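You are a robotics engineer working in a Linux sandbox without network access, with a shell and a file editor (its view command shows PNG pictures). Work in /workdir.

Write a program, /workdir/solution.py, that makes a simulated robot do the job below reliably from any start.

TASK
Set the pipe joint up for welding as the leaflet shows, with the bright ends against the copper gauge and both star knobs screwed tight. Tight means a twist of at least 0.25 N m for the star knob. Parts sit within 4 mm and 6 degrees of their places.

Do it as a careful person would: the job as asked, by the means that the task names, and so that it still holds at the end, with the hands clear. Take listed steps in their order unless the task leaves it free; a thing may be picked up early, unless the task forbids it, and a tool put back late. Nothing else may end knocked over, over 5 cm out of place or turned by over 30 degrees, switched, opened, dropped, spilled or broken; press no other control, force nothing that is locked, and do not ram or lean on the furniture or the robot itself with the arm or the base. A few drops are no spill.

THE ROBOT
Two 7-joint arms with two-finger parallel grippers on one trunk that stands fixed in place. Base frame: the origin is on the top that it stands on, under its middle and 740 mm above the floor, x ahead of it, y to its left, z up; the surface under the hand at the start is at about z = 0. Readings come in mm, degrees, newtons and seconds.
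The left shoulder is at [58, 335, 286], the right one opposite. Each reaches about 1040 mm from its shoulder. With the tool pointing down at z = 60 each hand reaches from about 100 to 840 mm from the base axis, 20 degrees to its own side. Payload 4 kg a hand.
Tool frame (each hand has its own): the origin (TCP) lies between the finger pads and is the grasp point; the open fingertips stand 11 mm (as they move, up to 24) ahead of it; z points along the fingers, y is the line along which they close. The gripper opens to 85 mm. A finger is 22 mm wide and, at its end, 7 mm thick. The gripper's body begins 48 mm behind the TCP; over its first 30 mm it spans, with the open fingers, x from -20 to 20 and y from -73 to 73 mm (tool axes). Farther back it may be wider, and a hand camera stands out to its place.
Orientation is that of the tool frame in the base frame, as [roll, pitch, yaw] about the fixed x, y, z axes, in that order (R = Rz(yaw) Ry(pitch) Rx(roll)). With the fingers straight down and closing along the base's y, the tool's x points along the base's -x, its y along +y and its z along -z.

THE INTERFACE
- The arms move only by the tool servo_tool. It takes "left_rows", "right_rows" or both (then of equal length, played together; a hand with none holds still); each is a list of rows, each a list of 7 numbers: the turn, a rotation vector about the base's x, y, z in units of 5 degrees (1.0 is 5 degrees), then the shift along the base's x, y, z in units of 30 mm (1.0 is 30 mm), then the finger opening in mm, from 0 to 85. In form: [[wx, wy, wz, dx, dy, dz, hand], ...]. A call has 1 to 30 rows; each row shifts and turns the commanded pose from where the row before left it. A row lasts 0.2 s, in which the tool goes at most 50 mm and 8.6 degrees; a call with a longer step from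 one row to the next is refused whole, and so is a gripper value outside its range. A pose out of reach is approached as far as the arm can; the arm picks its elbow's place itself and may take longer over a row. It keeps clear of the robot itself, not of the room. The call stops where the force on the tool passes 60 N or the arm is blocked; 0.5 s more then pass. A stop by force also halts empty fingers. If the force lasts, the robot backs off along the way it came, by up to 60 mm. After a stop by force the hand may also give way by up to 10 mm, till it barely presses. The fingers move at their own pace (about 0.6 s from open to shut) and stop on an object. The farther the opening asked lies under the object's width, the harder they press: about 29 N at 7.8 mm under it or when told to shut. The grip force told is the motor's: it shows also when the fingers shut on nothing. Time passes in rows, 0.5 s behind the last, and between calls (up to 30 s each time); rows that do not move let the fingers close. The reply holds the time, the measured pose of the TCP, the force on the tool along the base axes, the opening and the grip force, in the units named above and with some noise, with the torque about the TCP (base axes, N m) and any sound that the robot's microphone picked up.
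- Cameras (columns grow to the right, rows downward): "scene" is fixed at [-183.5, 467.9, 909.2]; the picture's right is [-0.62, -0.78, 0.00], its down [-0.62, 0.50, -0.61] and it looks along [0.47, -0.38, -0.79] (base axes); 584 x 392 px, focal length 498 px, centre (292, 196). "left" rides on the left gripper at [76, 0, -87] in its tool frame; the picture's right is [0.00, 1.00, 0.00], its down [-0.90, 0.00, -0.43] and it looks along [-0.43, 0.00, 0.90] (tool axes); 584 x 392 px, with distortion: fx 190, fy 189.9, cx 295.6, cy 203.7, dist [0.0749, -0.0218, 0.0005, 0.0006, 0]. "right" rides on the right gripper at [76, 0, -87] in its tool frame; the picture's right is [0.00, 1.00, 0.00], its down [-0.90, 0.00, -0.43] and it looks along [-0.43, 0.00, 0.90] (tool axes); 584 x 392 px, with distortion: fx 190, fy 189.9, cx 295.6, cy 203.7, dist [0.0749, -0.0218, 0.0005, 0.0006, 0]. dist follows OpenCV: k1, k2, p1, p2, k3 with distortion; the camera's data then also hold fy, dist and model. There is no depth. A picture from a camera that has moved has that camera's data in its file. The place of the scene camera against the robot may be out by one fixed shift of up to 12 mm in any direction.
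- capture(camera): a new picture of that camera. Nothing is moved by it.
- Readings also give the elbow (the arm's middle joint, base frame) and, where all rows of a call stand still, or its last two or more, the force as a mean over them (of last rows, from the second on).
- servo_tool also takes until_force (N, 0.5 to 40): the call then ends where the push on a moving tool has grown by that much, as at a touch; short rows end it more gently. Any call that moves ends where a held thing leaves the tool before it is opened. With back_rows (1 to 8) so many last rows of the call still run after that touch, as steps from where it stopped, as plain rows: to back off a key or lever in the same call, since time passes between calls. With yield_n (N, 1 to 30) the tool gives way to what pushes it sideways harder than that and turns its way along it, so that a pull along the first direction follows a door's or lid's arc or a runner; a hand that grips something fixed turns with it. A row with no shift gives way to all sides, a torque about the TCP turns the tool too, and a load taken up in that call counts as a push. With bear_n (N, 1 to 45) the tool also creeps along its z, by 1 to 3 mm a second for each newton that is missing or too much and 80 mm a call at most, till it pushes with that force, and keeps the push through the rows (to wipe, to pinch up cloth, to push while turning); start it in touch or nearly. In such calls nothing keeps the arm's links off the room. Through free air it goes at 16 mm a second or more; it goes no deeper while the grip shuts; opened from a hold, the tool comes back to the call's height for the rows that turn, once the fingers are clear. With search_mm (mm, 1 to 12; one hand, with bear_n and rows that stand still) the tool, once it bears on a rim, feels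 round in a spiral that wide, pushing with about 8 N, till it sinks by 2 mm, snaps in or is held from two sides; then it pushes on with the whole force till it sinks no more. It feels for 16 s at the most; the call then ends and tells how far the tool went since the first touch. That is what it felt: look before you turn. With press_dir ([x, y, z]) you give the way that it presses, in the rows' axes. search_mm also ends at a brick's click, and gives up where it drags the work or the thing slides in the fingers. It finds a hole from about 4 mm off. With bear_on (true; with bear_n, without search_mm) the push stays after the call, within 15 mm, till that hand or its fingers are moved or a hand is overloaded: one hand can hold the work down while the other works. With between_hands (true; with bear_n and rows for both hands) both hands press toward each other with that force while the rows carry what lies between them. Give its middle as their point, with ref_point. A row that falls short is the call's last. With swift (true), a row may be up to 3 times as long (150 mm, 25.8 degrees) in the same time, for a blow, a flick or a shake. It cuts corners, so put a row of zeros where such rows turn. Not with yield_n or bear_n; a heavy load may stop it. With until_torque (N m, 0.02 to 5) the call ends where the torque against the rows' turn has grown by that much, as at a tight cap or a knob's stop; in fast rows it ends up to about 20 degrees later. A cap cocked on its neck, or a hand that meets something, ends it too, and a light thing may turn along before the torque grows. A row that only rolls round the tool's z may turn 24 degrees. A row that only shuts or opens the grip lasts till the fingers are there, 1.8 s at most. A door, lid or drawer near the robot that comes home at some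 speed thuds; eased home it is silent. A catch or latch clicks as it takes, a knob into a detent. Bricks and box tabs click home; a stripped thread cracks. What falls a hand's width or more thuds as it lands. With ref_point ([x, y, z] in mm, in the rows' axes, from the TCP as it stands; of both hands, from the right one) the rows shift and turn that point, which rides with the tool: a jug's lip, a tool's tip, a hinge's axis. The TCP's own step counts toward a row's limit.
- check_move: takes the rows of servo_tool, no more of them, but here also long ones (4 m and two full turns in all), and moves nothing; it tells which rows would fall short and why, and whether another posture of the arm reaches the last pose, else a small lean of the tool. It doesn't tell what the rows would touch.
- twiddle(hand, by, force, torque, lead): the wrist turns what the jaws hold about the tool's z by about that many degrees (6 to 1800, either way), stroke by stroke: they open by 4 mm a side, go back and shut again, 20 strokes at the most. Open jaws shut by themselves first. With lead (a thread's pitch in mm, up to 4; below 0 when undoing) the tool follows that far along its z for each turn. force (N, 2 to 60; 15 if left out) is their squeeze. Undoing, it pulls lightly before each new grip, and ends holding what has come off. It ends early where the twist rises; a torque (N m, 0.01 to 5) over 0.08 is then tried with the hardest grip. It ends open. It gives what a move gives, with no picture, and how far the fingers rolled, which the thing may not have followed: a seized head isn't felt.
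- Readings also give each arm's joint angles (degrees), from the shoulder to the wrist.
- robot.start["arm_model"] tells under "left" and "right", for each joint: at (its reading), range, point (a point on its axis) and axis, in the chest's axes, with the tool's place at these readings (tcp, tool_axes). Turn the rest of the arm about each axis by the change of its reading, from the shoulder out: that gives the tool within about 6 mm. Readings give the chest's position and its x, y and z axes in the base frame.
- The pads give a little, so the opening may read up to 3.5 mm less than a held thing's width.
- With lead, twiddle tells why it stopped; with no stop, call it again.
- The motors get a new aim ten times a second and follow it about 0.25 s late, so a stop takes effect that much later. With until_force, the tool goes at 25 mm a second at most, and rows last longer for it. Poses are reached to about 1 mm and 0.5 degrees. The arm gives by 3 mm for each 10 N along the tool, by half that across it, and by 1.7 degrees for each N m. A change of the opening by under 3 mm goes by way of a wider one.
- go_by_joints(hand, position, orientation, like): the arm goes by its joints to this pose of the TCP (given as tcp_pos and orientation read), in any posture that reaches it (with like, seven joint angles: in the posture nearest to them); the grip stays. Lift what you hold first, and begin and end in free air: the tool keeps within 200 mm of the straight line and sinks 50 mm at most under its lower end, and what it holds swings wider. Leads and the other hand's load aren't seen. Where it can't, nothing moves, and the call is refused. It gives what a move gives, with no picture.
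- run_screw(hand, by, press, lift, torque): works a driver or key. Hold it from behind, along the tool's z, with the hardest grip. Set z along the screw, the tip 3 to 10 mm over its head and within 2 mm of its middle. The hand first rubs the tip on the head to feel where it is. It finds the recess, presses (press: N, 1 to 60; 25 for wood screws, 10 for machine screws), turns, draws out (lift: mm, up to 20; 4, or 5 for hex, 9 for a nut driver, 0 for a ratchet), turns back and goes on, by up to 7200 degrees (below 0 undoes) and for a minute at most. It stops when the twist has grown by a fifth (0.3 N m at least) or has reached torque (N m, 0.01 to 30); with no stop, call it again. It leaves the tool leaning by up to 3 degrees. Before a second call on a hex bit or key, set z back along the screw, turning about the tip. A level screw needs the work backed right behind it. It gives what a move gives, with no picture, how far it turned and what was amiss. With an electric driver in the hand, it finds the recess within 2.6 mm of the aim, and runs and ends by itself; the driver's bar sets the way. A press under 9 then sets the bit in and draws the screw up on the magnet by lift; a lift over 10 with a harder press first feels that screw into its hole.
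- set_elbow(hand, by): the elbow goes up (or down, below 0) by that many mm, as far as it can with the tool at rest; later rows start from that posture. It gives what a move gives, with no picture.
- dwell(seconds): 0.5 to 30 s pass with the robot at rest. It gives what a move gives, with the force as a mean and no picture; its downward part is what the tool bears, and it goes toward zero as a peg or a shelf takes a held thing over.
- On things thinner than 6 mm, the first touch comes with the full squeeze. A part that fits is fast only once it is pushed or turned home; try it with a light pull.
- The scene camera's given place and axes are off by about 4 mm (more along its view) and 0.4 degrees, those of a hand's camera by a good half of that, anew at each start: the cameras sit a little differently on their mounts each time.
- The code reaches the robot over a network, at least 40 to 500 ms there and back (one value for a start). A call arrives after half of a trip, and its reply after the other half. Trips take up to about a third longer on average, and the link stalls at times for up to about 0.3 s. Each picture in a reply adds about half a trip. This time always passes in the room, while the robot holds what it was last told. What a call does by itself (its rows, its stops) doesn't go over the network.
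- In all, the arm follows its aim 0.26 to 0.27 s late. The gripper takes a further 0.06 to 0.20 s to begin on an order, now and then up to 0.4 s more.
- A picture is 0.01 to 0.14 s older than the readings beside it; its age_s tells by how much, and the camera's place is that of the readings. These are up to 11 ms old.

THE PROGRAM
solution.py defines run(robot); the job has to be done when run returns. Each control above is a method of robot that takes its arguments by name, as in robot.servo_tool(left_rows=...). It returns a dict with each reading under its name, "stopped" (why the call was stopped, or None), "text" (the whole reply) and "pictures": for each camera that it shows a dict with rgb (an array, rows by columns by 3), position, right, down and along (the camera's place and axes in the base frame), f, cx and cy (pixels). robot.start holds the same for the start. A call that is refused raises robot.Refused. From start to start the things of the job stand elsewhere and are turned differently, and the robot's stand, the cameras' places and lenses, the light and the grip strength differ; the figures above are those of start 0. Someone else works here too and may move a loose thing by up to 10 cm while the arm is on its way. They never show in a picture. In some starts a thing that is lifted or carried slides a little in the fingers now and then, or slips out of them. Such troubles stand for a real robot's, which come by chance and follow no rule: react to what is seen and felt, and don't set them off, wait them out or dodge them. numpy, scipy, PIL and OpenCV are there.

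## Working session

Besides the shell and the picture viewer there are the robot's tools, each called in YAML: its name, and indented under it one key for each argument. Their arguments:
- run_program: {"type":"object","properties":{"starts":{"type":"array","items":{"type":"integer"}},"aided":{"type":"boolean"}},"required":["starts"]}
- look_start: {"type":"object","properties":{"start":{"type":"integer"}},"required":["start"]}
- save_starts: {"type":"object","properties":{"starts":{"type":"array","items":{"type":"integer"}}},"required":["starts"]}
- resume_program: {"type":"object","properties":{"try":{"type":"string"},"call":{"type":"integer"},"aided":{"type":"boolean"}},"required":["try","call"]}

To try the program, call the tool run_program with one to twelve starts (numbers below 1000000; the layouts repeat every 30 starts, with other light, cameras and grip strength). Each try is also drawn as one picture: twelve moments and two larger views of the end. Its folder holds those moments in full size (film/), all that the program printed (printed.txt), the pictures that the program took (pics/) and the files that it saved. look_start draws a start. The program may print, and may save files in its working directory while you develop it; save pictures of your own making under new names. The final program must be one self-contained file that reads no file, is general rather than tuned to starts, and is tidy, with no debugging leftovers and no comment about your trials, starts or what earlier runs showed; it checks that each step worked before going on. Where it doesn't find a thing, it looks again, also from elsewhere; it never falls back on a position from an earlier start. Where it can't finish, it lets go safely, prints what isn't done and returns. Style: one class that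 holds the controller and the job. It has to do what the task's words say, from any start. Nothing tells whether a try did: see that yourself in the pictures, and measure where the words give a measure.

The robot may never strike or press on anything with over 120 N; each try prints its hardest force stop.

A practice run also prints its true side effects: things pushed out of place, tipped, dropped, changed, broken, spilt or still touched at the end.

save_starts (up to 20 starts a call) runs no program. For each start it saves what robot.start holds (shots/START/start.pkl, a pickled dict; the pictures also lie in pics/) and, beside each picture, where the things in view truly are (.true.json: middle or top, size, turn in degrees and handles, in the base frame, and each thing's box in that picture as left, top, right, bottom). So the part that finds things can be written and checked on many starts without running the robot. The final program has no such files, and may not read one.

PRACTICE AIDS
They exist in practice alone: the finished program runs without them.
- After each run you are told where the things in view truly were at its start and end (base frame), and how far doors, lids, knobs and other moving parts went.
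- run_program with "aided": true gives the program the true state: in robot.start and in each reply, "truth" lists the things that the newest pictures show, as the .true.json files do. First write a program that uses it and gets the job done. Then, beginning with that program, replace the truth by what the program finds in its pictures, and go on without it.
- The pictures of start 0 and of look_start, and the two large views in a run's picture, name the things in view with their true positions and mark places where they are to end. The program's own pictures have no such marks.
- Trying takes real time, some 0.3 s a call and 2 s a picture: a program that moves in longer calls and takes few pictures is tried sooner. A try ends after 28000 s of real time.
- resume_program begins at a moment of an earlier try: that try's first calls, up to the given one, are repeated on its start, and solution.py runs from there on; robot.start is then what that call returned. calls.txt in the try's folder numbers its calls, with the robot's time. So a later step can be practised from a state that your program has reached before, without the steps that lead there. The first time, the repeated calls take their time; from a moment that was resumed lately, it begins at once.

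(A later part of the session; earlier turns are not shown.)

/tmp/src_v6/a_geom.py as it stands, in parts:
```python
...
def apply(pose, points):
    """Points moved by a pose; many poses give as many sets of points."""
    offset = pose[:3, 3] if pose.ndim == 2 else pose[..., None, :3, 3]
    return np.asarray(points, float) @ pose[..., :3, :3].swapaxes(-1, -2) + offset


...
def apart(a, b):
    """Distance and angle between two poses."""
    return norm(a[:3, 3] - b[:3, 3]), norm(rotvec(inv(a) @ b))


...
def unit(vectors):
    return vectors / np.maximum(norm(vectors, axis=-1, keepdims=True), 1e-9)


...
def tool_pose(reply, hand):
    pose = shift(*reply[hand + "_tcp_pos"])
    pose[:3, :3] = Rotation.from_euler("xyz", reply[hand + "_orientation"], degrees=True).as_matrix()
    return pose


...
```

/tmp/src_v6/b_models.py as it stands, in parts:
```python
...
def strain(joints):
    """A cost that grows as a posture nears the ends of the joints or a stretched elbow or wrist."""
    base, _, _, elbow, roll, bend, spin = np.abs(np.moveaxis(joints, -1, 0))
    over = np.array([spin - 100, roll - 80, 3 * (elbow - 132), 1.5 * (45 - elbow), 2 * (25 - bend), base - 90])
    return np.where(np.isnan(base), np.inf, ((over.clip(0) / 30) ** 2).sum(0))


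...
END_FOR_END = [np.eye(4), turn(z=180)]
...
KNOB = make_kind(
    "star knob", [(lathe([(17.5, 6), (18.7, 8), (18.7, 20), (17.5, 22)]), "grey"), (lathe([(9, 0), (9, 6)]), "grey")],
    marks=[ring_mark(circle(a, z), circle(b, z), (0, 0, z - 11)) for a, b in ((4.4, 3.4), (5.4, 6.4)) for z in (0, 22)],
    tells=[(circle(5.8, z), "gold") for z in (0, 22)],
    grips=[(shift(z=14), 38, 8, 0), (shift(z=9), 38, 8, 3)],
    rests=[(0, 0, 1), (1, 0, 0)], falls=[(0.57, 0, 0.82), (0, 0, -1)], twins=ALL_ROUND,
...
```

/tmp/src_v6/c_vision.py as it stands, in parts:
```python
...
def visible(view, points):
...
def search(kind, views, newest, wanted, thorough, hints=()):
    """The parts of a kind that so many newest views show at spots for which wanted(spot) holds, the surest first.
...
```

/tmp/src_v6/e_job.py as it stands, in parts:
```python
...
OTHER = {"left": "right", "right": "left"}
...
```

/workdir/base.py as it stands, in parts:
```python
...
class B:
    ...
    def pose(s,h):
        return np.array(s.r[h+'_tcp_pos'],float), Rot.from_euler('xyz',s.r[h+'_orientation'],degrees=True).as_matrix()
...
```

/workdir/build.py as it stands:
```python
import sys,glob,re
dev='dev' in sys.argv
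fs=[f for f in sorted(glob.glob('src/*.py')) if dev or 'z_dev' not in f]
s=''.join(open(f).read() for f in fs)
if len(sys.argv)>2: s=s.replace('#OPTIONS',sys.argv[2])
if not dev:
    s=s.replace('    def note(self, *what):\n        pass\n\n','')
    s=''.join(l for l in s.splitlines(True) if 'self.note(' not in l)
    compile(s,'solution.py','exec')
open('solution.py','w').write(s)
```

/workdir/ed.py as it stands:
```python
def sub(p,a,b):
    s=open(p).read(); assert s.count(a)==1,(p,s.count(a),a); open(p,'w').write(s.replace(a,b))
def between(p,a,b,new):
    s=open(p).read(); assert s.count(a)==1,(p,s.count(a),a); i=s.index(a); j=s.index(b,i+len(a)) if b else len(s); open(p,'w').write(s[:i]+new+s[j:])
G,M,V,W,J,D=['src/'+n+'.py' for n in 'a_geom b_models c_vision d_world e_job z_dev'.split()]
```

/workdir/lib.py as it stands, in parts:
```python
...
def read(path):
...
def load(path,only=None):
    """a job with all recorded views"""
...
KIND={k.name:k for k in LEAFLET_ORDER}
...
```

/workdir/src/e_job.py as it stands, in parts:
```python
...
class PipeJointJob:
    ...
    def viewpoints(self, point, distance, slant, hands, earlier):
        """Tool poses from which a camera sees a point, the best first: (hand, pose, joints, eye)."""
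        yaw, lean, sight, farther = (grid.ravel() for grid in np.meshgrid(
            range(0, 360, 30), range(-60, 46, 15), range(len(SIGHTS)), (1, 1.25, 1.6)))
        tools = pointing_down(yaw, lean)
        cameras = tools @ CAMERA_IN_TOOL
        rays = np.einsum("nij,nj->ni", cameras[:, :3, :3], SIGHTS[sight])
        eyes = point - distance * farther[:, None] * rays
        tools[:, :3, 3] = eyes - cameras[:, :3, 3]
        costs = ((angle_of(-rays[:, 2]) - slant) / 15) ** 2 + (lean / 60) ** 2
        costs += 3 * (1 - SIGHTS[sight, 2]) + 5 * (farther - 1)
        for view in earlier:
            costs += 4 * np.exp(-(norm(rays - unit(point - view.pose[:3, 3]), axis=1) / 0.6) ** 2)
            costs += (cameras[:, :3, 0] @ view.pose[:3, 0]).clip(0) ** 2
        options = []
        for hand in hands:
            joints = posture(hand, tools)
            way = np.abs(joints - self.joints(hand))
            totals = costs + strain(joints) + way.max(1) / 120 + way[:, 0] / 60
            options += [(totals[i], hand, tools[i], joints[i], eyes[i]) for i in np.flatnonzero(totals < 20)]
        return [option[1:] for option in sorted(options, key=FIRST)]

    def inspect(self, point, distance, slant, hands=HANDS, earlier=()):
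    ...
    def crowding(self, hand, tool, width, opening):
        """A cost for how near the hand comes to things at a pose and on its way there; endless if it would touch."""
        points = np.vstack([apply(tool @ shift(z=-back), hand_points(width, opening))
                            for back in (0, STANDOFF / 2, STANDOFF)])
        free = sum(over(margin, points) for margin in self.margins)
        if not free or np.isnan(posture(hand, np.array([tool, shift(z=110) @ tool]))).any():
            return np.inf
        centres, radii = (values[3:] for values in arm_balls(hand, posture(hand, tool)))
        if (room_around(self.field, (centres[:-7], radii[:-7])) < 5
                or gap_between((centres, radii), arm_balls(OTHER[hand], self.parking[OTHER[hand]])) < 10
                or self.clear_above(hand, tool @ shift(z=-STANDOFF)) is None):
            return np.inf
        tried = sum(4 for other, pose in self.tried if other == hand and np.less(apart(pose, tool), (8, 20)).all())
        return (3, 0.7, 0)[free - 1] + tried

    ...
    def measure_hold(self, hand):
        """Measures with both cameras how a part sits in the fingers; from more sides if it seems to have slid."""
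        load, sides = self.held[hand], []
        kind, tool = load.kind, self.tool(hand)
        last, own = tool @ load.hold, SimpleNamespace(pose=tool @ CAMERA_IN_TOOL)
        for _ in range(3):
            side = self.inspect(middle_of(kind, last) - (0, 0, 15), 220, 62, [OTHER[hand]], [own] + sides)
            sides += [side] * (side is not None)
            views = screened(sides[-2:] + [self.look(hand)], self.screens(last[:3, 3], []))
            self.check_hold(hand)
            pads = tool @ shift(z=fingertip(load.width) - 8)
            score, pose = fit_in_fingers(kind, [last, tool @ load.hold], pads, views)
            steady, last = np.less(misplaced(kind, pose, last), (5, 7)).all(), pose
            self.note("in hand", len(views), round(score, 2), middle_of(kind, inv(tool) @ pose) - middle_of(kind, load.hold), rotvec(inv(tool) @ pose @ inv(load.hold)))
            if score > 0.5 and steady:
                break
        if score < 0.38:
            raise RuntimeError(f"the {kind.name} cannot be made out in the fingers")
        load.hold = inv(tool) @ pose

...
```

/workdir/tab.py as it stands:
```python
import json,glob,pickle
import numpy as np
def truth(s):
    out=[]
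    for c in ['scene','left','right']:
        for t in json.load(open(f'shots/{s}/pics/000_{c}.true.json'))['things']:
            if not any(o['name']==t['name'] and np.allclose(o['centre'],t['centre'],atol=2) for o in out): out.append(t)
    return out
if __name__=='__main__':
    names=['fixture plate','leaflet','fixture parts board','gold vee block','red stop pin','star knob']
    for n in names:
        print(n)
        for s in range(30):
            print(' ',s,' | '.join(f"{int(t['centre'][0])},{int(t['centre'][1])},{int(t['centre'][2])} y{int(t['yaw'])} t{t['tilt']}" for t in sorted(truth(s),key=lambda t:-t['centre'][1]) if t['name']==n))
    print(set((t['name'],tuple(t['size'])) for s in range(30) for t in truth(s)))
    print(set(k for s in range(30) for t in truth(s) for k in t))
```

run_program:
  starts: [46,49,55]

```text
start 46: the program ran to its end; ended at 1280 s after 486 calls; force stops 0; side effects: none; picture: runs/026_start46/film.png
truly, at the start (base frame, mm): gold vee block middle [425.0, 401.0, 23.0], turned 16.0 degrees; red stop pin middle [179.0, 229.0, 31.0], turned 31.0 degrees; steel pipe end middle [359.0, 210.0, 30.0], turned 0.0 degrees; blue clamp strap middle [440.0, 210.0, 25.0], turned 0.0 degrees; gold vee block middle [180.0, -156.0, 23.0], turned 7.0 degrees; red stop pin middle [462.0, -427.0, 40.0], turned 81.0 degrees; steel pipe end middle [351.0, -312.0, 30.0], turned -177.0 degrees; blue clamp strap middle [431.0, -307.0, 25.0], turned 3.0 degrees; copper gap gauge middle [440.0, 320.0, 57.0], turned -90.0 degrees; star knob middle [233.0, 421.0, 11.0], turned 55.0 degrees; star knob middle [334.0, -419.0, 20.0], turned 152.0 degrees; fixture plate middle [365.0, -50.0, 60.0], turned -90.0 degrees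; fixture parts board middle [364.0, -351.0, 14.0], turned -87.0 degrees; fixture parts board middle [370.0, 250.0, 14.0], turned -90.0 degrees; leaflet middle [627.0, 25.0, 133.0], turned -91.0 degrees; red tape gun middle [509.0, -550.0, 29.0], turned 0.0 degrees
truly, at the end (base frame, mm): gold vee block middle [351.0, 0.0, 37.0], turned -90.0 degrees; red stop pin middle [350.0, -176.0, 45.0], turned -90.0 degrees; steel pipe end middle [350.0, -106.0, 70.0], turned 179.0 degrees; blue clamp strap middle [391.0, -1.0, 97.0], turned -90.0 degrees; gold vee block middle [350.0, -100.0, 37.0], turned 89.0 degrees; red stop pin middle [350.0, 76.0, 45.0], turned 58.0 degrees; steel pipe end middle [350.0, 8.0, 69.0], turned 0.0 degrees; blue clamp strap middle [392.0, -101.0, 97.0], turned -90.0 degrees; copper gap gauge middle [350.0, -50.0, 78.0], turned -90.0 degrees; star knob middle [395.0, 0.0, 114.0], turned -171.0 degrees; star knob middle [395.0, -100.0, 114.0], turned 133.0 degrees
setback: the left arm was stopped on its way: stopped (left hand): the held thing left the tool; the commanded pose is now the measured one

start 49: the program ran to its end; ended at 1248 s after 501 calls; force stops 0; side effects: none; picture: runs/026_start49/film.png
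truly, at the start (base frame, mm): gold vee block middle [179.0, 334.0, 23.0], turned 168.0 degrees; red stop pin middle [204.0, 228.0, 31.0], turned -71.0 degrees; steel pipe end middle [359.0, 210.0, 30.0], turned 0.0 degrees; blue clamp strap middle [440.0, 210.0, 25.0], turned 0.0 degrees; gold vee block middle [183.0, 2.0, 23.0], turned 81.0 degrees; red stop pin middle [427.0, -404.0, 40.0], turned -90.0 degrees; steel pipe end middle [335.0, -300.0, 30.0], turned -180.0 degrees; blue clamp strap middle [416.0, -300.0, 25.0], turned 0.0 degrees; copper gap gauge middle [440.0, 320.0, 57.0], turned -90.0 degrees; star knob middle [312.0, 374.0, 12.0], turned 6.0 degrees; star knob middle [466.0, -354.0, 20.0], turned 99.0 degrees; fixture parts board middle [370.0, 250.0, 14.0], turned -90.0 degrees; leaflet middle [623.0, -122.0, 133.0], turned -91.0 degrees; fixture plate middle [365.0, -50.0, 60.0], turned -90.0 degrees; contact tip box middle [535.0, 500.0, 14.0], turned -90.0 degrees; gas nozzle box middle [615.0, 500.0, 18.0], turned -90.0 degrees
truly, at the end (base frame, mm): gold vee block middle [350.0, 0.0, 37.0], turned 90.0 degrees; red stop pin middle [351.0, -175.0, 45.0], turned 154.0 degrees; steel pipe end middle [350.0, 8.0, 69.0], turned 0.0 degrees; blue clamp strap middle [391.0, -1.0, 97.0], turned -90.0 degrees; gold vee block middle [350.0, -99.0, 37.0], turned 90.0 degrees; steel pipe end middle [351.0, -106.0, 69.0], turned -180.0 degrees; blue clamp strap middle [391.0, -100.0, 97.0], turned -89.0 degrees; copper gap gauge middle [350.0, -49.0, 78.0], turned -90.0 degrees; star knob middle [395.0, 0.0, 114.0], turned 17.0 degrees; star knob middle [395.0, -100.0, 114.0], turned 60.0 degrees
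setback: the vee block is no longer where it was

start 55: the program ran to its end; ended at 1484 s after 596 calls; force stops 0; side effects: none; picture: runs/026_start55/film.png
truly, at the start (base frame, mm): gold vee block middle [481.0, 359.0, 23.0], turned 82.0 degrees; red stop pin middle [129.0, 252.0, 31.0], turned 104.0 degrees; steel pipe end middle [302.0, 262.0, 30.0], turned 0.0 degrees; blue clamp strap middle [383.0, 261.0, 25.0], turned 0.0 degrees; gold vee block middle [145.0, -189.0, 23.0], turned 162.0 degrees; red stop pin middle [157.0, -374.0, 31.0], turned -21.0 degrees; steel pipe end middle [309.0, -260.0, 30.0], turned 180.0 degrees; blue clamp strap middle [390.0, -260.0, 25.0], turned 0.0 degrees; copper gap gauge middle [384.0, 371.0, 57.0], turned -90.0 degrees; star knob middle [330.0, 368.0, 20.0], turned -66.0 degrees; star knob middle [275.0, -385.0, 20.0], turned -39.0 degrees; leaflet middle [573.0, 48.0, 133.0], turned -92.0 degrees; fixture parts board middle [313.0, 302.0, 14.0], turned -90.0 degrees; fixture plate middle [315.0, 0.0, 60.0], turned -90.0 degrees; fixture parts board middle [320.0, -300.0, 14.0], turned -90.0 degrees
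truly, at the end (base frame, mm): gold vee block middle [300.0, 50.0, 37.0], turned -90.0 degrees; red stop pin middle [301.0, -125.0, 45.0], turned 45.0 degrees; steel pipe end middle [300.0, -56.0, 69.0], turned 179.0 degrees; blue clamp strap middle [341.0, -51.0, 97.0], turned -90.0 degrees; gold vee block middle [300.0, -50.0, 37.0], turned 89.0 degrees; red stop pin middle [300.0, 126.0, 45.0], turned 12.0 degrees; steel pipe end middle [300.0, 59.0, 69.0], turned 0.0 degrees; blue clamp strap middle [341.0, 51.0, 97.0], turned -90.0 degrees; copper gap gauge middle [300.0, 1.0, 78.0], turned -90.0 degrees; star knob middle [345.0, 50.0, 114.0], turned 98.0 degrees; star knob middle [345.0, -50.0, 114.0], turned 171.0 degrees
setback: the left hand was stopped as it rose: stopped in row 5 (left hand): the held thing left the tool; the commanded pose is now the measured one
setback: the right arm was stopped on its way: stopped (right hand): the held thing left the tool; the commanded pose is now the measured one
setback: the fingers did not get round the star knob: stopped in row 9 (left hand): the force on the tool changed by as much as was asked; the commanded pose now lies on the row's line, as far along as the tool got
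setback: the fingers did not get round the star knob: stopped in row 8 (left hand): the force on the tool changed by as much as was asked; the commanded pose now lies on the row's line, as far along as the tool got
```

```bash
cd /workdir; cp /tmp/solution_025.py solution.py; W=170 ./lg 026 55 "did not get round" 5 7; echo; W=150 ./lg 026 46 "plan star" 0 8 | tail -24
```

```text
[890 v94 c464] pressed {} [-0. -0.6 0.4] [-2.7, 2.7, 4.8]
[894 v96 c469] verify clamp strap [93. 87. 42.] [-0. -0.3 -0.7] 0.9
[902 v98 c474] locate star knob False [329.7 369. 18.8] [(([329.7, 369. , 19.1]), 0.76)]
[902 v98 c474] plan star knob left 1 [9.5 0.2 0.2] 38 56 [-0.1 -0.2 -1. ] [0. 0.3 -1. ] 2
[909 v99 c480] last look [0.2 0. ] 0.89
[914 v99 c483] TROUBLE the fingers did not get round the star knob: stopped in row 9 (left hand): the force on the tool changed by as much as was asked
[922 v101 c487] locate star knob False [329.7 369. 19.1] [(([329.7, 368.5, 19. ]), 0.72), (([487.4, 250. , 29.7]), 0.56)]
[922 v101 c487] plan star knob left 1 [9.5 0.2 0.2] 38 56 [-0.1 0.2 -1. ] [0. 0.3 -1. ] 2
[929 v102 c493] last look [0.5 0. ] 0.61
[934 v102 c496] TROUBLE the fingers did not get round the star knob: stopped in row 8 (left hand): the force on the tool changed by as much as was asked
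[962 v104 c508] locate star knob False [329.7 368.5 19. ] [(([330.1, 368.6, 19.1]), 0.76)]
[962 v104 c508] plan star knob left 1 [9.4 0.2 0.2] 38 56 [-0.2 -0.1 -1. ] [0. 0.3 -1. ] 2
[969 v105 c514] last look [0.5 0. ] 0.79
[974 v105 c517] gripped 38.3 30.9 [-0. -0.3 -0. ] [-0.3, -0.3, -0.4]
[984 v107 c524] in hand 2 0.78 [-1. 0.5 -0.2] [0.3 -0.7 -0.1]
[991 v107 c530] touch 11.6 [-1.1, 0.9, -0.2]
[993 v107 c531] pressed {} [0.1 0.3 1.1] [-2.4, 3.9, 8.8]

[732 v86 c393] STOP go_by_joints stopped (left hand): the held thing left the tool
[732 v86 c393] posture off left [54. 32.6 0. 87.8 14.9 66.6 59.2] [11.7 29.2 -1.8 111.1 7.4 51. 29.5]
[732 v86 c393] TROUBLE the left arm was stopped on its way: stopped (left hand): the held thing left the tool
[740 v88 c398] locate star knob False [402.1 277.8 19. ] [(([400.7, 281.6, 19. ]), 0.86), (([546.2, 218. , 11.6]), 0.32)]
[751 v89 c400] locate star knob False [400.7 281.6 19. ] [(([400.1, 281.4, 19.1]), 0.84)]
[751 v89 c400] plan star knob left 1 [9.5 0.1 0. ] 38 56 [0. -0. -1.] [-0. -0. -1.] 2
[762 v90 c404] last look [0.6 0. ] 0.72
[766 v90 c406] gripped 38.4 25.2 [0.3 -0.3 -0.7] [0.6, -0.6, 0.7]
[774 v92 c412] in hand 2 0.74 [0.6 0. -0.4] [0. -1.9 -0. ]
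[783 v92 c419] touch 4.1 [-1.2, -2.1, -0.1]
[784 v92 c420] pressed {} [-0.2 -0.7 1.1] [-3.2, -1.3, 7.9]
[788 v94 c425] verify star knob [65. 61. 28.] [0.5 -0.1 0.3] 0.3
[854 v94 c432] twiddle [0.8 0.7 -2.7] 146.1 55.8 ; fingers rolled: 720.0; strokes: 5
[913 v94 c433] twiddle [0.9 0.9 -4.6] 144.6 55.8 ; fingers rolled: 720.0; strokes: 5
--
[1012 v96 c443] plan star knob right 1 [9.5 0.2 0.2] 38 56 [-0. 0.3 -1. ] [-0. 0.3 -1. ] 2
[1024 v97 c449] last look [0.7 0. ] 0.72
[1028 v97 c451] gripped 38.7 24.6 [-0.2 -0.1 1.2] [-0.2, 0.3, -0.2]
[1042 v99 c459] in hand 2 0.53 [0.6 -0.3 -2.2] [-0.2 0.8 0. ]
[1054 v99 c466] touch 4.2 [1.3, -0.1, 0.4]
[1056 v99 c467] pressed {} [0.9 -0.5 1.2] [0.4, -0.2, 7.7]
[1060 v101 c472] verify star knob [71. 66. 17.] [0.3 0.4 0.8] 0.8
[1126 v101 c478] twiddle [0.3 0.3 -1.3] -156.4 57.4 ; fingers rolled: 720.0; strokes: 5
[1187 v101 c479] twiddle [0.7 0.8 -4.3] -150.7 57.4 ; fingers rolled: 720.0; strokes: 5
```

```bash
cd /workdir && python3 t26.py 026 "55:(330,368,15):96,97,98,101,104" >/dev/null 2>&1; cat t26.py | head -20; python3 - <<'EOF'
import cv2,numpy as np
fs=['502_left','503_right','519_left','520_right','535_left','536_right','539_left','540_right']
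ims=[cv2.imread(f'runs/025_start46/pics/{f}.png')[20:330,112:472] for f in fs]
m=cv2.imread('v/m.png')
a=np.vstack([np.hstack(ims[:4]),np.hstack(ims[4:])])
m=cv2.resize(m,(a.shape[1],int(m.shape[0]*a.shape[1]/m.shape[1])))
cv2.imwrite('v/a.png',np.vstack([m,a]))
EOF
```

```text
# crops of the views round a point: run start x y z views...
from lib import *
import sys
ims=[]
for a in sys.argv[2:]:
    s,c,vs=a.split(':'); c=np.array(eval(c),float); vs=eval('['+vs+']')
    j=load(f'runs/{sys.argv[1]}_start{s}',only=vs)
    ims+=[crop(j.views[i],[],c,80,2) for i in vs]
mont.mont(ims,4,'v/m.png')
```

View /workdir/v/a.png

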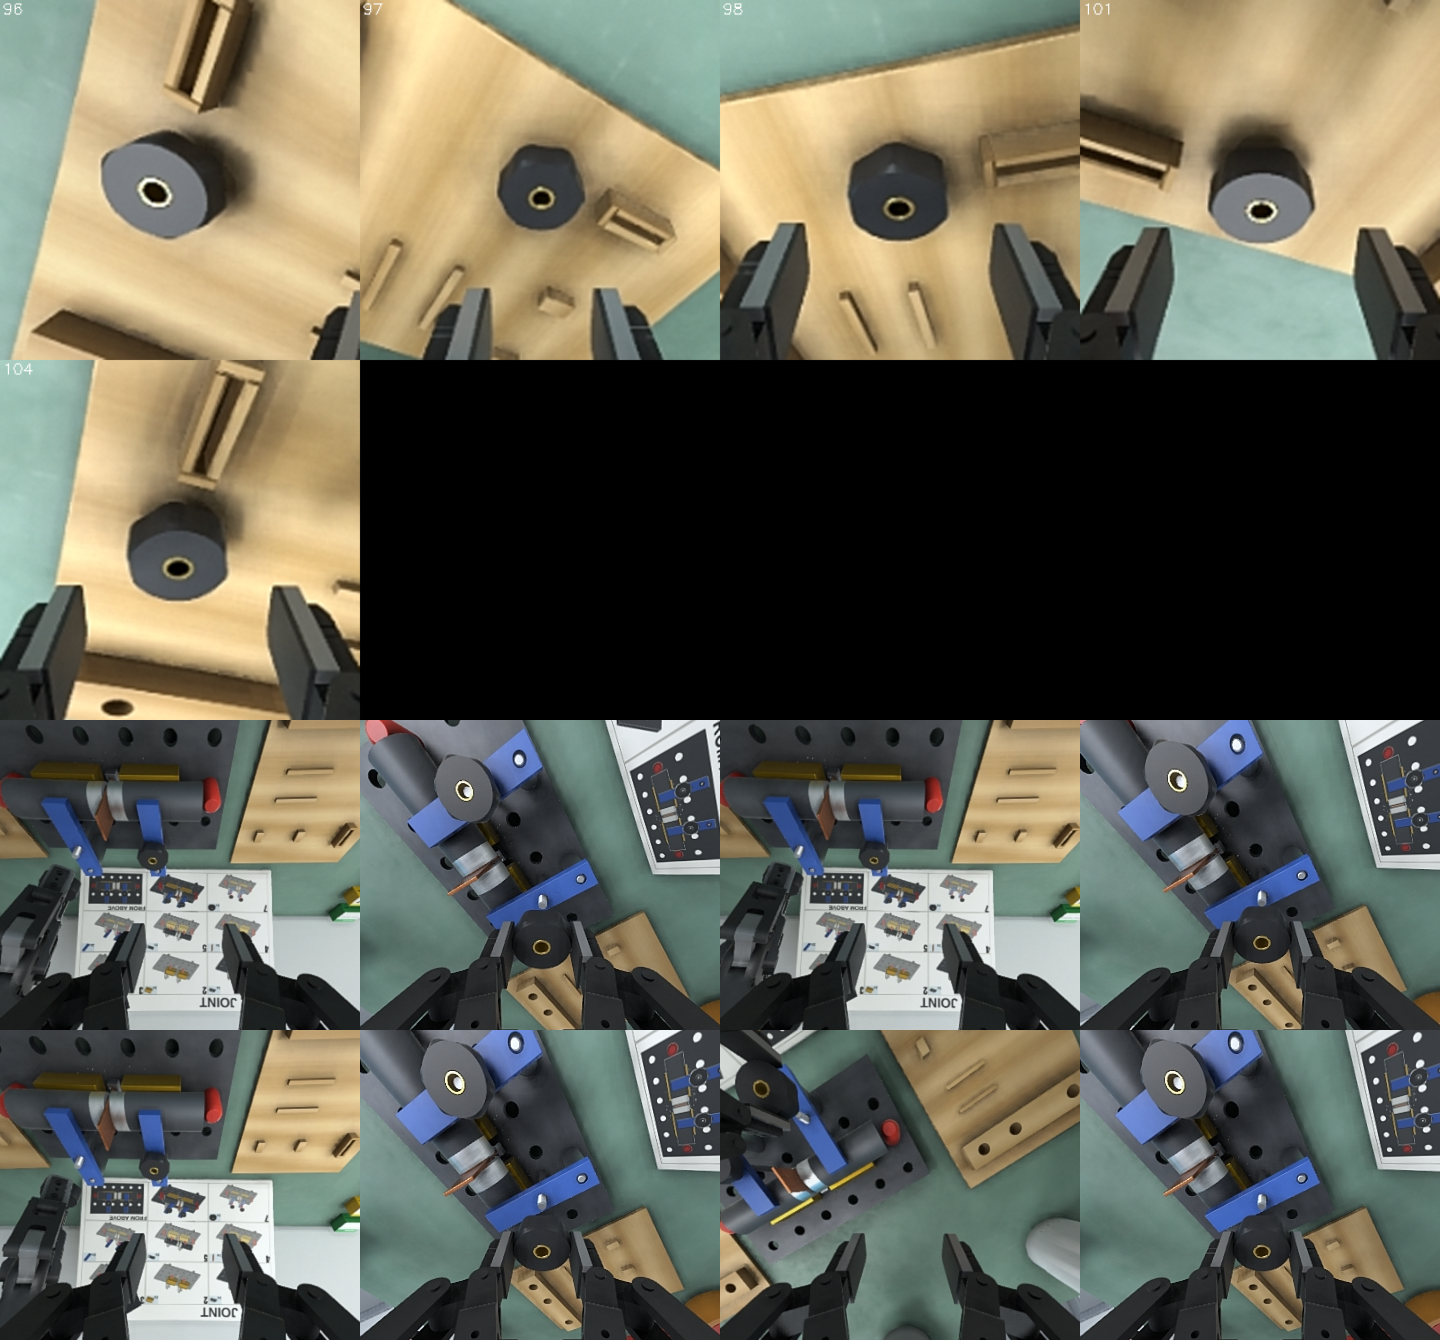

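```bash
cd /workdir && cat lib.py | head -50; cat > t37.py <<'EOF'
from lib import *
import re,sys
rows=[]
for path in sorted(glob.glob('runs/014_*')+glob.glob('runs/026_*')):
    R=read(path); marks=[m for m in R['marks'] if m[0]=='hold']
    j=load(path,only=set(m[3]['view'] for m in marks))
    log=open(path+'/log.txt').read()
    for m in marks:
        st=m[3]; hand=m[1]; n=st['view']; name,hold,w,goal=st['held'][hand]; kind=KIND[name]
        tool=tool_pose(st['readings'],hand); v=j.views[n]
        if v is None or v.camera==hand: continue
        pts=apply(tool@hold,kind.filling); ray=unit(pts.mean(0)-v.pose[:3,3])
        k=re.search(rf' v{n+2} c\d+\] in hand \d ([\d.]+)',log)
        rows.append((name,visible(v,pts).mean(),abs(ray@tool[:3,1]),float(k.group(1)) if k else -1,w))
for name in KIND:
    r=sorted([x[1:] for x in rows if x[0]==name])
    print(name,len(r),' '.join(f'{a:.2f}/{b:.1f}/{c:.2f}' for a,b,c,_ in r[:12]),'| median',np.median(r,0))
EOF
python3 t37.py
```

```text
import glob
for f in sorted(glob.glob('src/[a-y]_*.py')): exec(compile(open(f).read(),f,'exec'))
import pickle,mont,time,json
from tab import truth
np.set_printoptions(suppress=True,precision=2,linewidth=190)
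def read(path):
    f=open(path+'/record.pkl','rb'); first=pickle.load(f)
    if isinstance(first,dict): return first
    items=[first]
    while True:
        try: items.append(pickle.load(f))
        except Exception: break
    marks=[i[1:] for i in items if i[0]=='mark']
    return dict(record=[i[1:] for i in items if i[0]=='view'],marks=marks,mounts=marks[-1][3]['mounts'],plate=marks[-1][3]['plate'])
def load(path,only=None):
    """a job with all recorded views"""
    R=read(path); rec=R['record']
    start=dict(rec[0][2]); start['pictures']={c:p for c,p,_ in rec[:3]}
    j=PipeJointJob(SimpleNamespace(start=start,Refused=KeyError)); j.mounts=R['mounts']; j.plate=R['plate']; j.R=R
    j.note=print; j.views=[]
    for i,(c,p,r) in enumerate(rec):
        if only is not None and i not in only: j.views.append(SimpleNamespace(readings=r)); continue
        j.readings=r; v=j.view_of(c,p); v.index=i; v.readings=r; j.views.append(v)
    return j
def true_plate(s):
    p=[t for t in truth(s) if t['name']=='fixture plate'][0]
    return shift(*p['centre'][:2],30)@turn(z=p['yaw']+90)@shift(x=-15)
def draw(v,parts=(),mask=True,pts=()):
    im=v.rgb[:,:,::-1].astype(np.uint8).copy()
    if mask: cv2.drawContours(im,cv2.findContours((v.free>0).astype(np.uint8),cv2.RETR_LIST,cv2.CHAIN_APPROX_NONE)[0],-1,(255,0,255))
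    for k,pose in parts:
        for c,P,n in outline(k,pose,v):
            for u in np.round(project(v,apply(pose,P))).astype(int):
                if 0<=u[0]<584 and 0<=u[1]<392: im[u[1],u[0]]=(255,255,0)
    for u in np.round(pts).astype(int):
        if 0<=u[0]<584 and 0<=u[1]<392: im[u[1],u[0]]=(0,255,255)
    return im
def showmap(fine):
    return cv2.applyColorMap((np.sqrt(np.minimum(fine,400)/400)*255).astype(np.uint8)[::-2,::-2],cv2.COLORMAP_TURBO)
KIND={k.name:k for k in LEAFLET_ORDER}
def restore(j,st):
    mk=lambda ps:[part_at(KIND[n],p) for n,p in ps]
    j.loose,j.placed=mk(st['loose']),mk(st['placed']); j.heights=st['heights'].astype(np.float32); j.plate=st['plate']
    j.held={h:l and SimpleNamespace(kind=KIND[l[0]],hold=l[1],width=l[2],goal=l[3]) for h,l in st['held'].items()}
    j.readings=st.get('readings') or j.views[min(st['view'],len(j.views))-1].readings; j.update_map()
def crop(v,parts,c,half=45,sc=3):
    u=project(v,c); o=np.round(u).astype(int)-half
    im=cv2.resize(cv2.getRectSubPix(v.rgb[:,:,::-1].astype(np.uint8),(2*half,2*half),tuple(map(float,o+half-0.5))),None,fx=sc,fy=sc,interpolation=cv2.INTER_CUBIC)
    for k,pose in parts:
        for col,P,n in outline(k,pose,v):
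vee block 29 0.39/0.4/0.80 0.40/0.4/0.75 0.42/0.4/0.79 0.42/0.4/0.73 0.44/0.4/0.75 0.44/0.4/0.76 0.45/0.4/0.74 0.45/0.4/0.79 0.45/0.4/0.70 0.45/0.4/0.79 0.46/0.4/0.73 0.47/0.4/0.71 | median [ 0.56  0.41  0.74 50.  ]
stop pin 34 0.02/0.8/0.58 0.09/0.8/0.67 0.09/0.8/0.68 0.11/0.8/0.56 0.11/0.8/0.84 0.13/0.8/0.55 0.15/0.9/0.72 0.17/0.6/0.65 0.19/0.8/0.74 0.22/0.8/0.76 0.24/0.8/0.68 0.24/0.9/0.68 | median [ 0.26  0.77  0.69 24.  ]
gauge 15 0.49/0.8/0.83 0.65/0.8/0.66 0.71/0.8/0.59 0.73/0.1/0.96 0.73/0.9/0.67 0.73/0.9/0.67 0.73/0.9/0.64 0.76/0.9/0.76 0.76/0.9/0.70 0.76/0.9/0.84 0.80/0.9/0.73 0.80/0.9/0.65 | median [0.76 0.93 0.7  3.  ]
pipe 30 0.25/0.5/0.67 0.25/0.5/0.68 0.26/0.5/0.82 0.28/0.5/0.70 0.33/0.5/0.74 0.34/0.8/0.70 0.34/0.5/0.56 0.44/0.8/0.76 0.51/0.8/0.69 0.53/0.8/0.69 0.55/0.8/0.73 0.55/0.8/0.68 | median [ 0.62  0.53  0.69 42.  ]
clamp strap 30 0.42/0.8/0.93 0.48/0.7/0.83 0.52/0.8/0.93 0.76/0.9/0.88 0.76/0.9/0.96 0.77/0.9/0.83 0.77/0.9/0.96 0.77/0.9/0.90 0.77/0.9/0.96 0.77/0.9/0.89 0.77/0.9/0.94 0.77/0.9/0.96 | median [ 0.77  0.93  0.93 24.  ]
star knob 32 0.05/0.9/0.58 0.05/0.9/0.52 0.05/0.9/0.53 0.07/0.9/0.44 0.10/0.8/0.65 0.12/0.8/0.52 0.12/0.9/0.74 0.13/0.8/0.78 0.13/0.8/0.44 0.18/0.8/0.46 0.18/0.8/0.86 0.18/0.9/0.73 | median [ 0.27  0.7   0.68 38.  ]
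```

```bash
cd /workdir && python3 - <<'EOF'
from ed import *
sub(J,'''            totals = costs + strain(joints) + way.max(1) / 120 + way[:, 0] / 60
''','''            totals = costs + strain(joints) + way.max(1) / 120 + way[:, 0] / 60
            if self.held[OTHER[hand]] and self.held[OTHER[hand]].kind is KNOB:  # small enough to hide behind a finger
                totals += 8 * (rays @ self.tool(OTHER[hand])[:3, 1]) ** 4
''')
sub(J,'''        tried = sum(4 for other, pose in self.tried if other == hand and np.less(apart(pose, tool), (8, 20)).all())
''','''        tried = sum(4 if other == hand else 2 for (other, pose), flip in itertools.product(self.tried, END_FOR_END)
                    if np.less(apart(pose @ flip, tool), (8, 20)).all())
''')
sub(J,"if score > 0.5 and steady:","if score > 0.55 and steady:")
EOF
python3 build.py dev "RESUME, UNTIL = '018_start26', 1"
```

```text
(no output)
```

resume_program:
  try: "018_start26"
  call: 266

```text
start 26: the program ran to its end; ended at 616 s after 40 calls; force stops 0; side effects: none; picture: runs/027_start26/film.png
truly, at the start (base frame, mm): gold vee block middle [293.0, 511.0, 23.0], turned 67.0 degrees; red stop pin middle [142.0, 238.0, 31.0], turned -84.0 degrees; steel pipe end middle [309.0, 296.0, 30.0], turned 0.0 degrees; blue clamp strap middle [390.0, 295.0, 25.0], turned 0.0 degrees; gold vee block middle [126.0, -131.0, 23.0], turned -48.0 degrees; red stop pin middle [453.0, -236.0, 40.0], turned -140.0 degrees; steel pipe end middle [309.0, -210.0, 30.0], turned 180.0 degrees; blue clamp strap middle [390.0, -210.0, 25.0], turned 0.0 degrees; copper gap gauge middle [390.0, 405.0, 57.0], turned -90.0 degrees; star knob middle [298.0, 405.0, 20.0], turned 93.0 degrees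; star knob middle [281.0, -350.0, 20.0], turned -68.0 degrees; fixture plate middle [315.0, 50.0, 60.0], turned -90.0 degrees; leaflet middle [577.0, 53.0, 133.0], turned -90.0 degrees; fixture parts board middle [320.0, 336.0, 14.0], turned -90.0 degrees; fixture parts board middle [320.0, -250.0, 14.0], turned -90.0 degrees; contact tip box middle [485.0, 600.0, 14.0], turned -90.0 degrees
truly, at the end (base frame, mm): gold vee block middle [300.0, 99.0, 37.0], turned -90.0 degrees; red stop pin middle [301.0, -75.0, 45.0], turned 105.0 degrees; steel pipe end middle [309.0, 296.0, 30.0], turned 0.0 degrees; blue clamp strap middle [390.0, 295.0, 25.0], turned 0.0 degrees; gold vee block middle [300.0, 0.0, 37.0], turned -90.0 degrees; red stop pin middle [300.0, 175.0, 45.0], turned 0.0 degrees; steel pipe end middle [300.0, -6.0, 69.0], turned 180.0 degrees; blue clamp strap middle [390.0, -210.0, 25.0], turned 0.0 degrees; copper gap gauge middle [300.0, 53.0, 77.0], turned -90.0 degrees; star knob middle [298.0, 405.0, 20.0], turned 93.0 degrees; star knob middle [281.0, -350.0, 20.0], turned -68.0 degrees
```

```bash
cd /workdir; cp /tmp/solution_025.py solution.py; W=190 ./lg 027 26 | head -50
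```

```text
[536 v2 c1] locate pipe False [307. -25.5 51.2] [(([497.4, 18.9, 17.1]), 0.41), (([310.7, -32.6, 61.3]), 0.17)]
[536 v2 c1] locate pipe True [307. -25.5 51.2] [(([313.1, -7. , 81.1]), 0.63), (([497.4, 18.9, 17.1]), 0.41), (([519.3, 36.8, 40. ]), 0.3)]
[548 v3 c3] locate pipe False [313.1 -7. 81.1] [(([313. , -6.9, 81.2]), 0.61), (([493.4, 9.9, 22.5]), 0.5)]
[548 v3 c3] locate pipe True [313.1 -7. 81.1] [(([312.9, -7. , 81.2]), 0.61), (([493.4, 9.9, 22.5]), 0.5), (([465.4, -3.3, 62.6]), 0.45)]
[548 v3 c3] plan pipe right 1 [15.3 0.7 0. ] 42 60 [0. -0. -1.] [0. 0. -1.] 129
[557 v4 c7] last look [0.8 0.5] 0.55
[562 v4 c9] gripped 42.1 26.6 [0.5 0.4 -0.5] [-0.2, 0.7, 0.2]
[570 v6 c15] in hand 2 0.65 [-2.1 0.3 10.4] [0. -14.2 -0.1]
[580 v8 c19] in hand 3 0.68 [-2. 0.4 10.6] [-0. -14.5 -0. ]
[598 v8 c27] touch 4.2 [-0.8, -0.7, -2.3]
[599 v8 c28] pressed [-0.4 0.2 -0.4] 0.20591927277802316 [-1.0, -1.4, 2.3]
[604 v10 c33] verify pipe [79. 72. 71. 49.] [-0.8 0.7 0.9] 0.4
[616 v10 c37] end; cpu 14
```

```bash
cd /workdir; python3 build.py dev "DROP, SKIP_TIGHTEN, SEED = {k.name: 0.22 for k in LEAFLET_ORDER}, True, 5"; grep -n "^DROP" solution.py
```

```text
1776:DROP, SKIP_TIGHTEN, FORCE_PUSH, REFUSE, RESUME, UNTIL = {}, False, (), 0, None, 99
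1778:DROP, SKIP_TIGHTEN, SEED = {k.name: 0.22 for k in LEAFLET_ORDER}, True, 5
```

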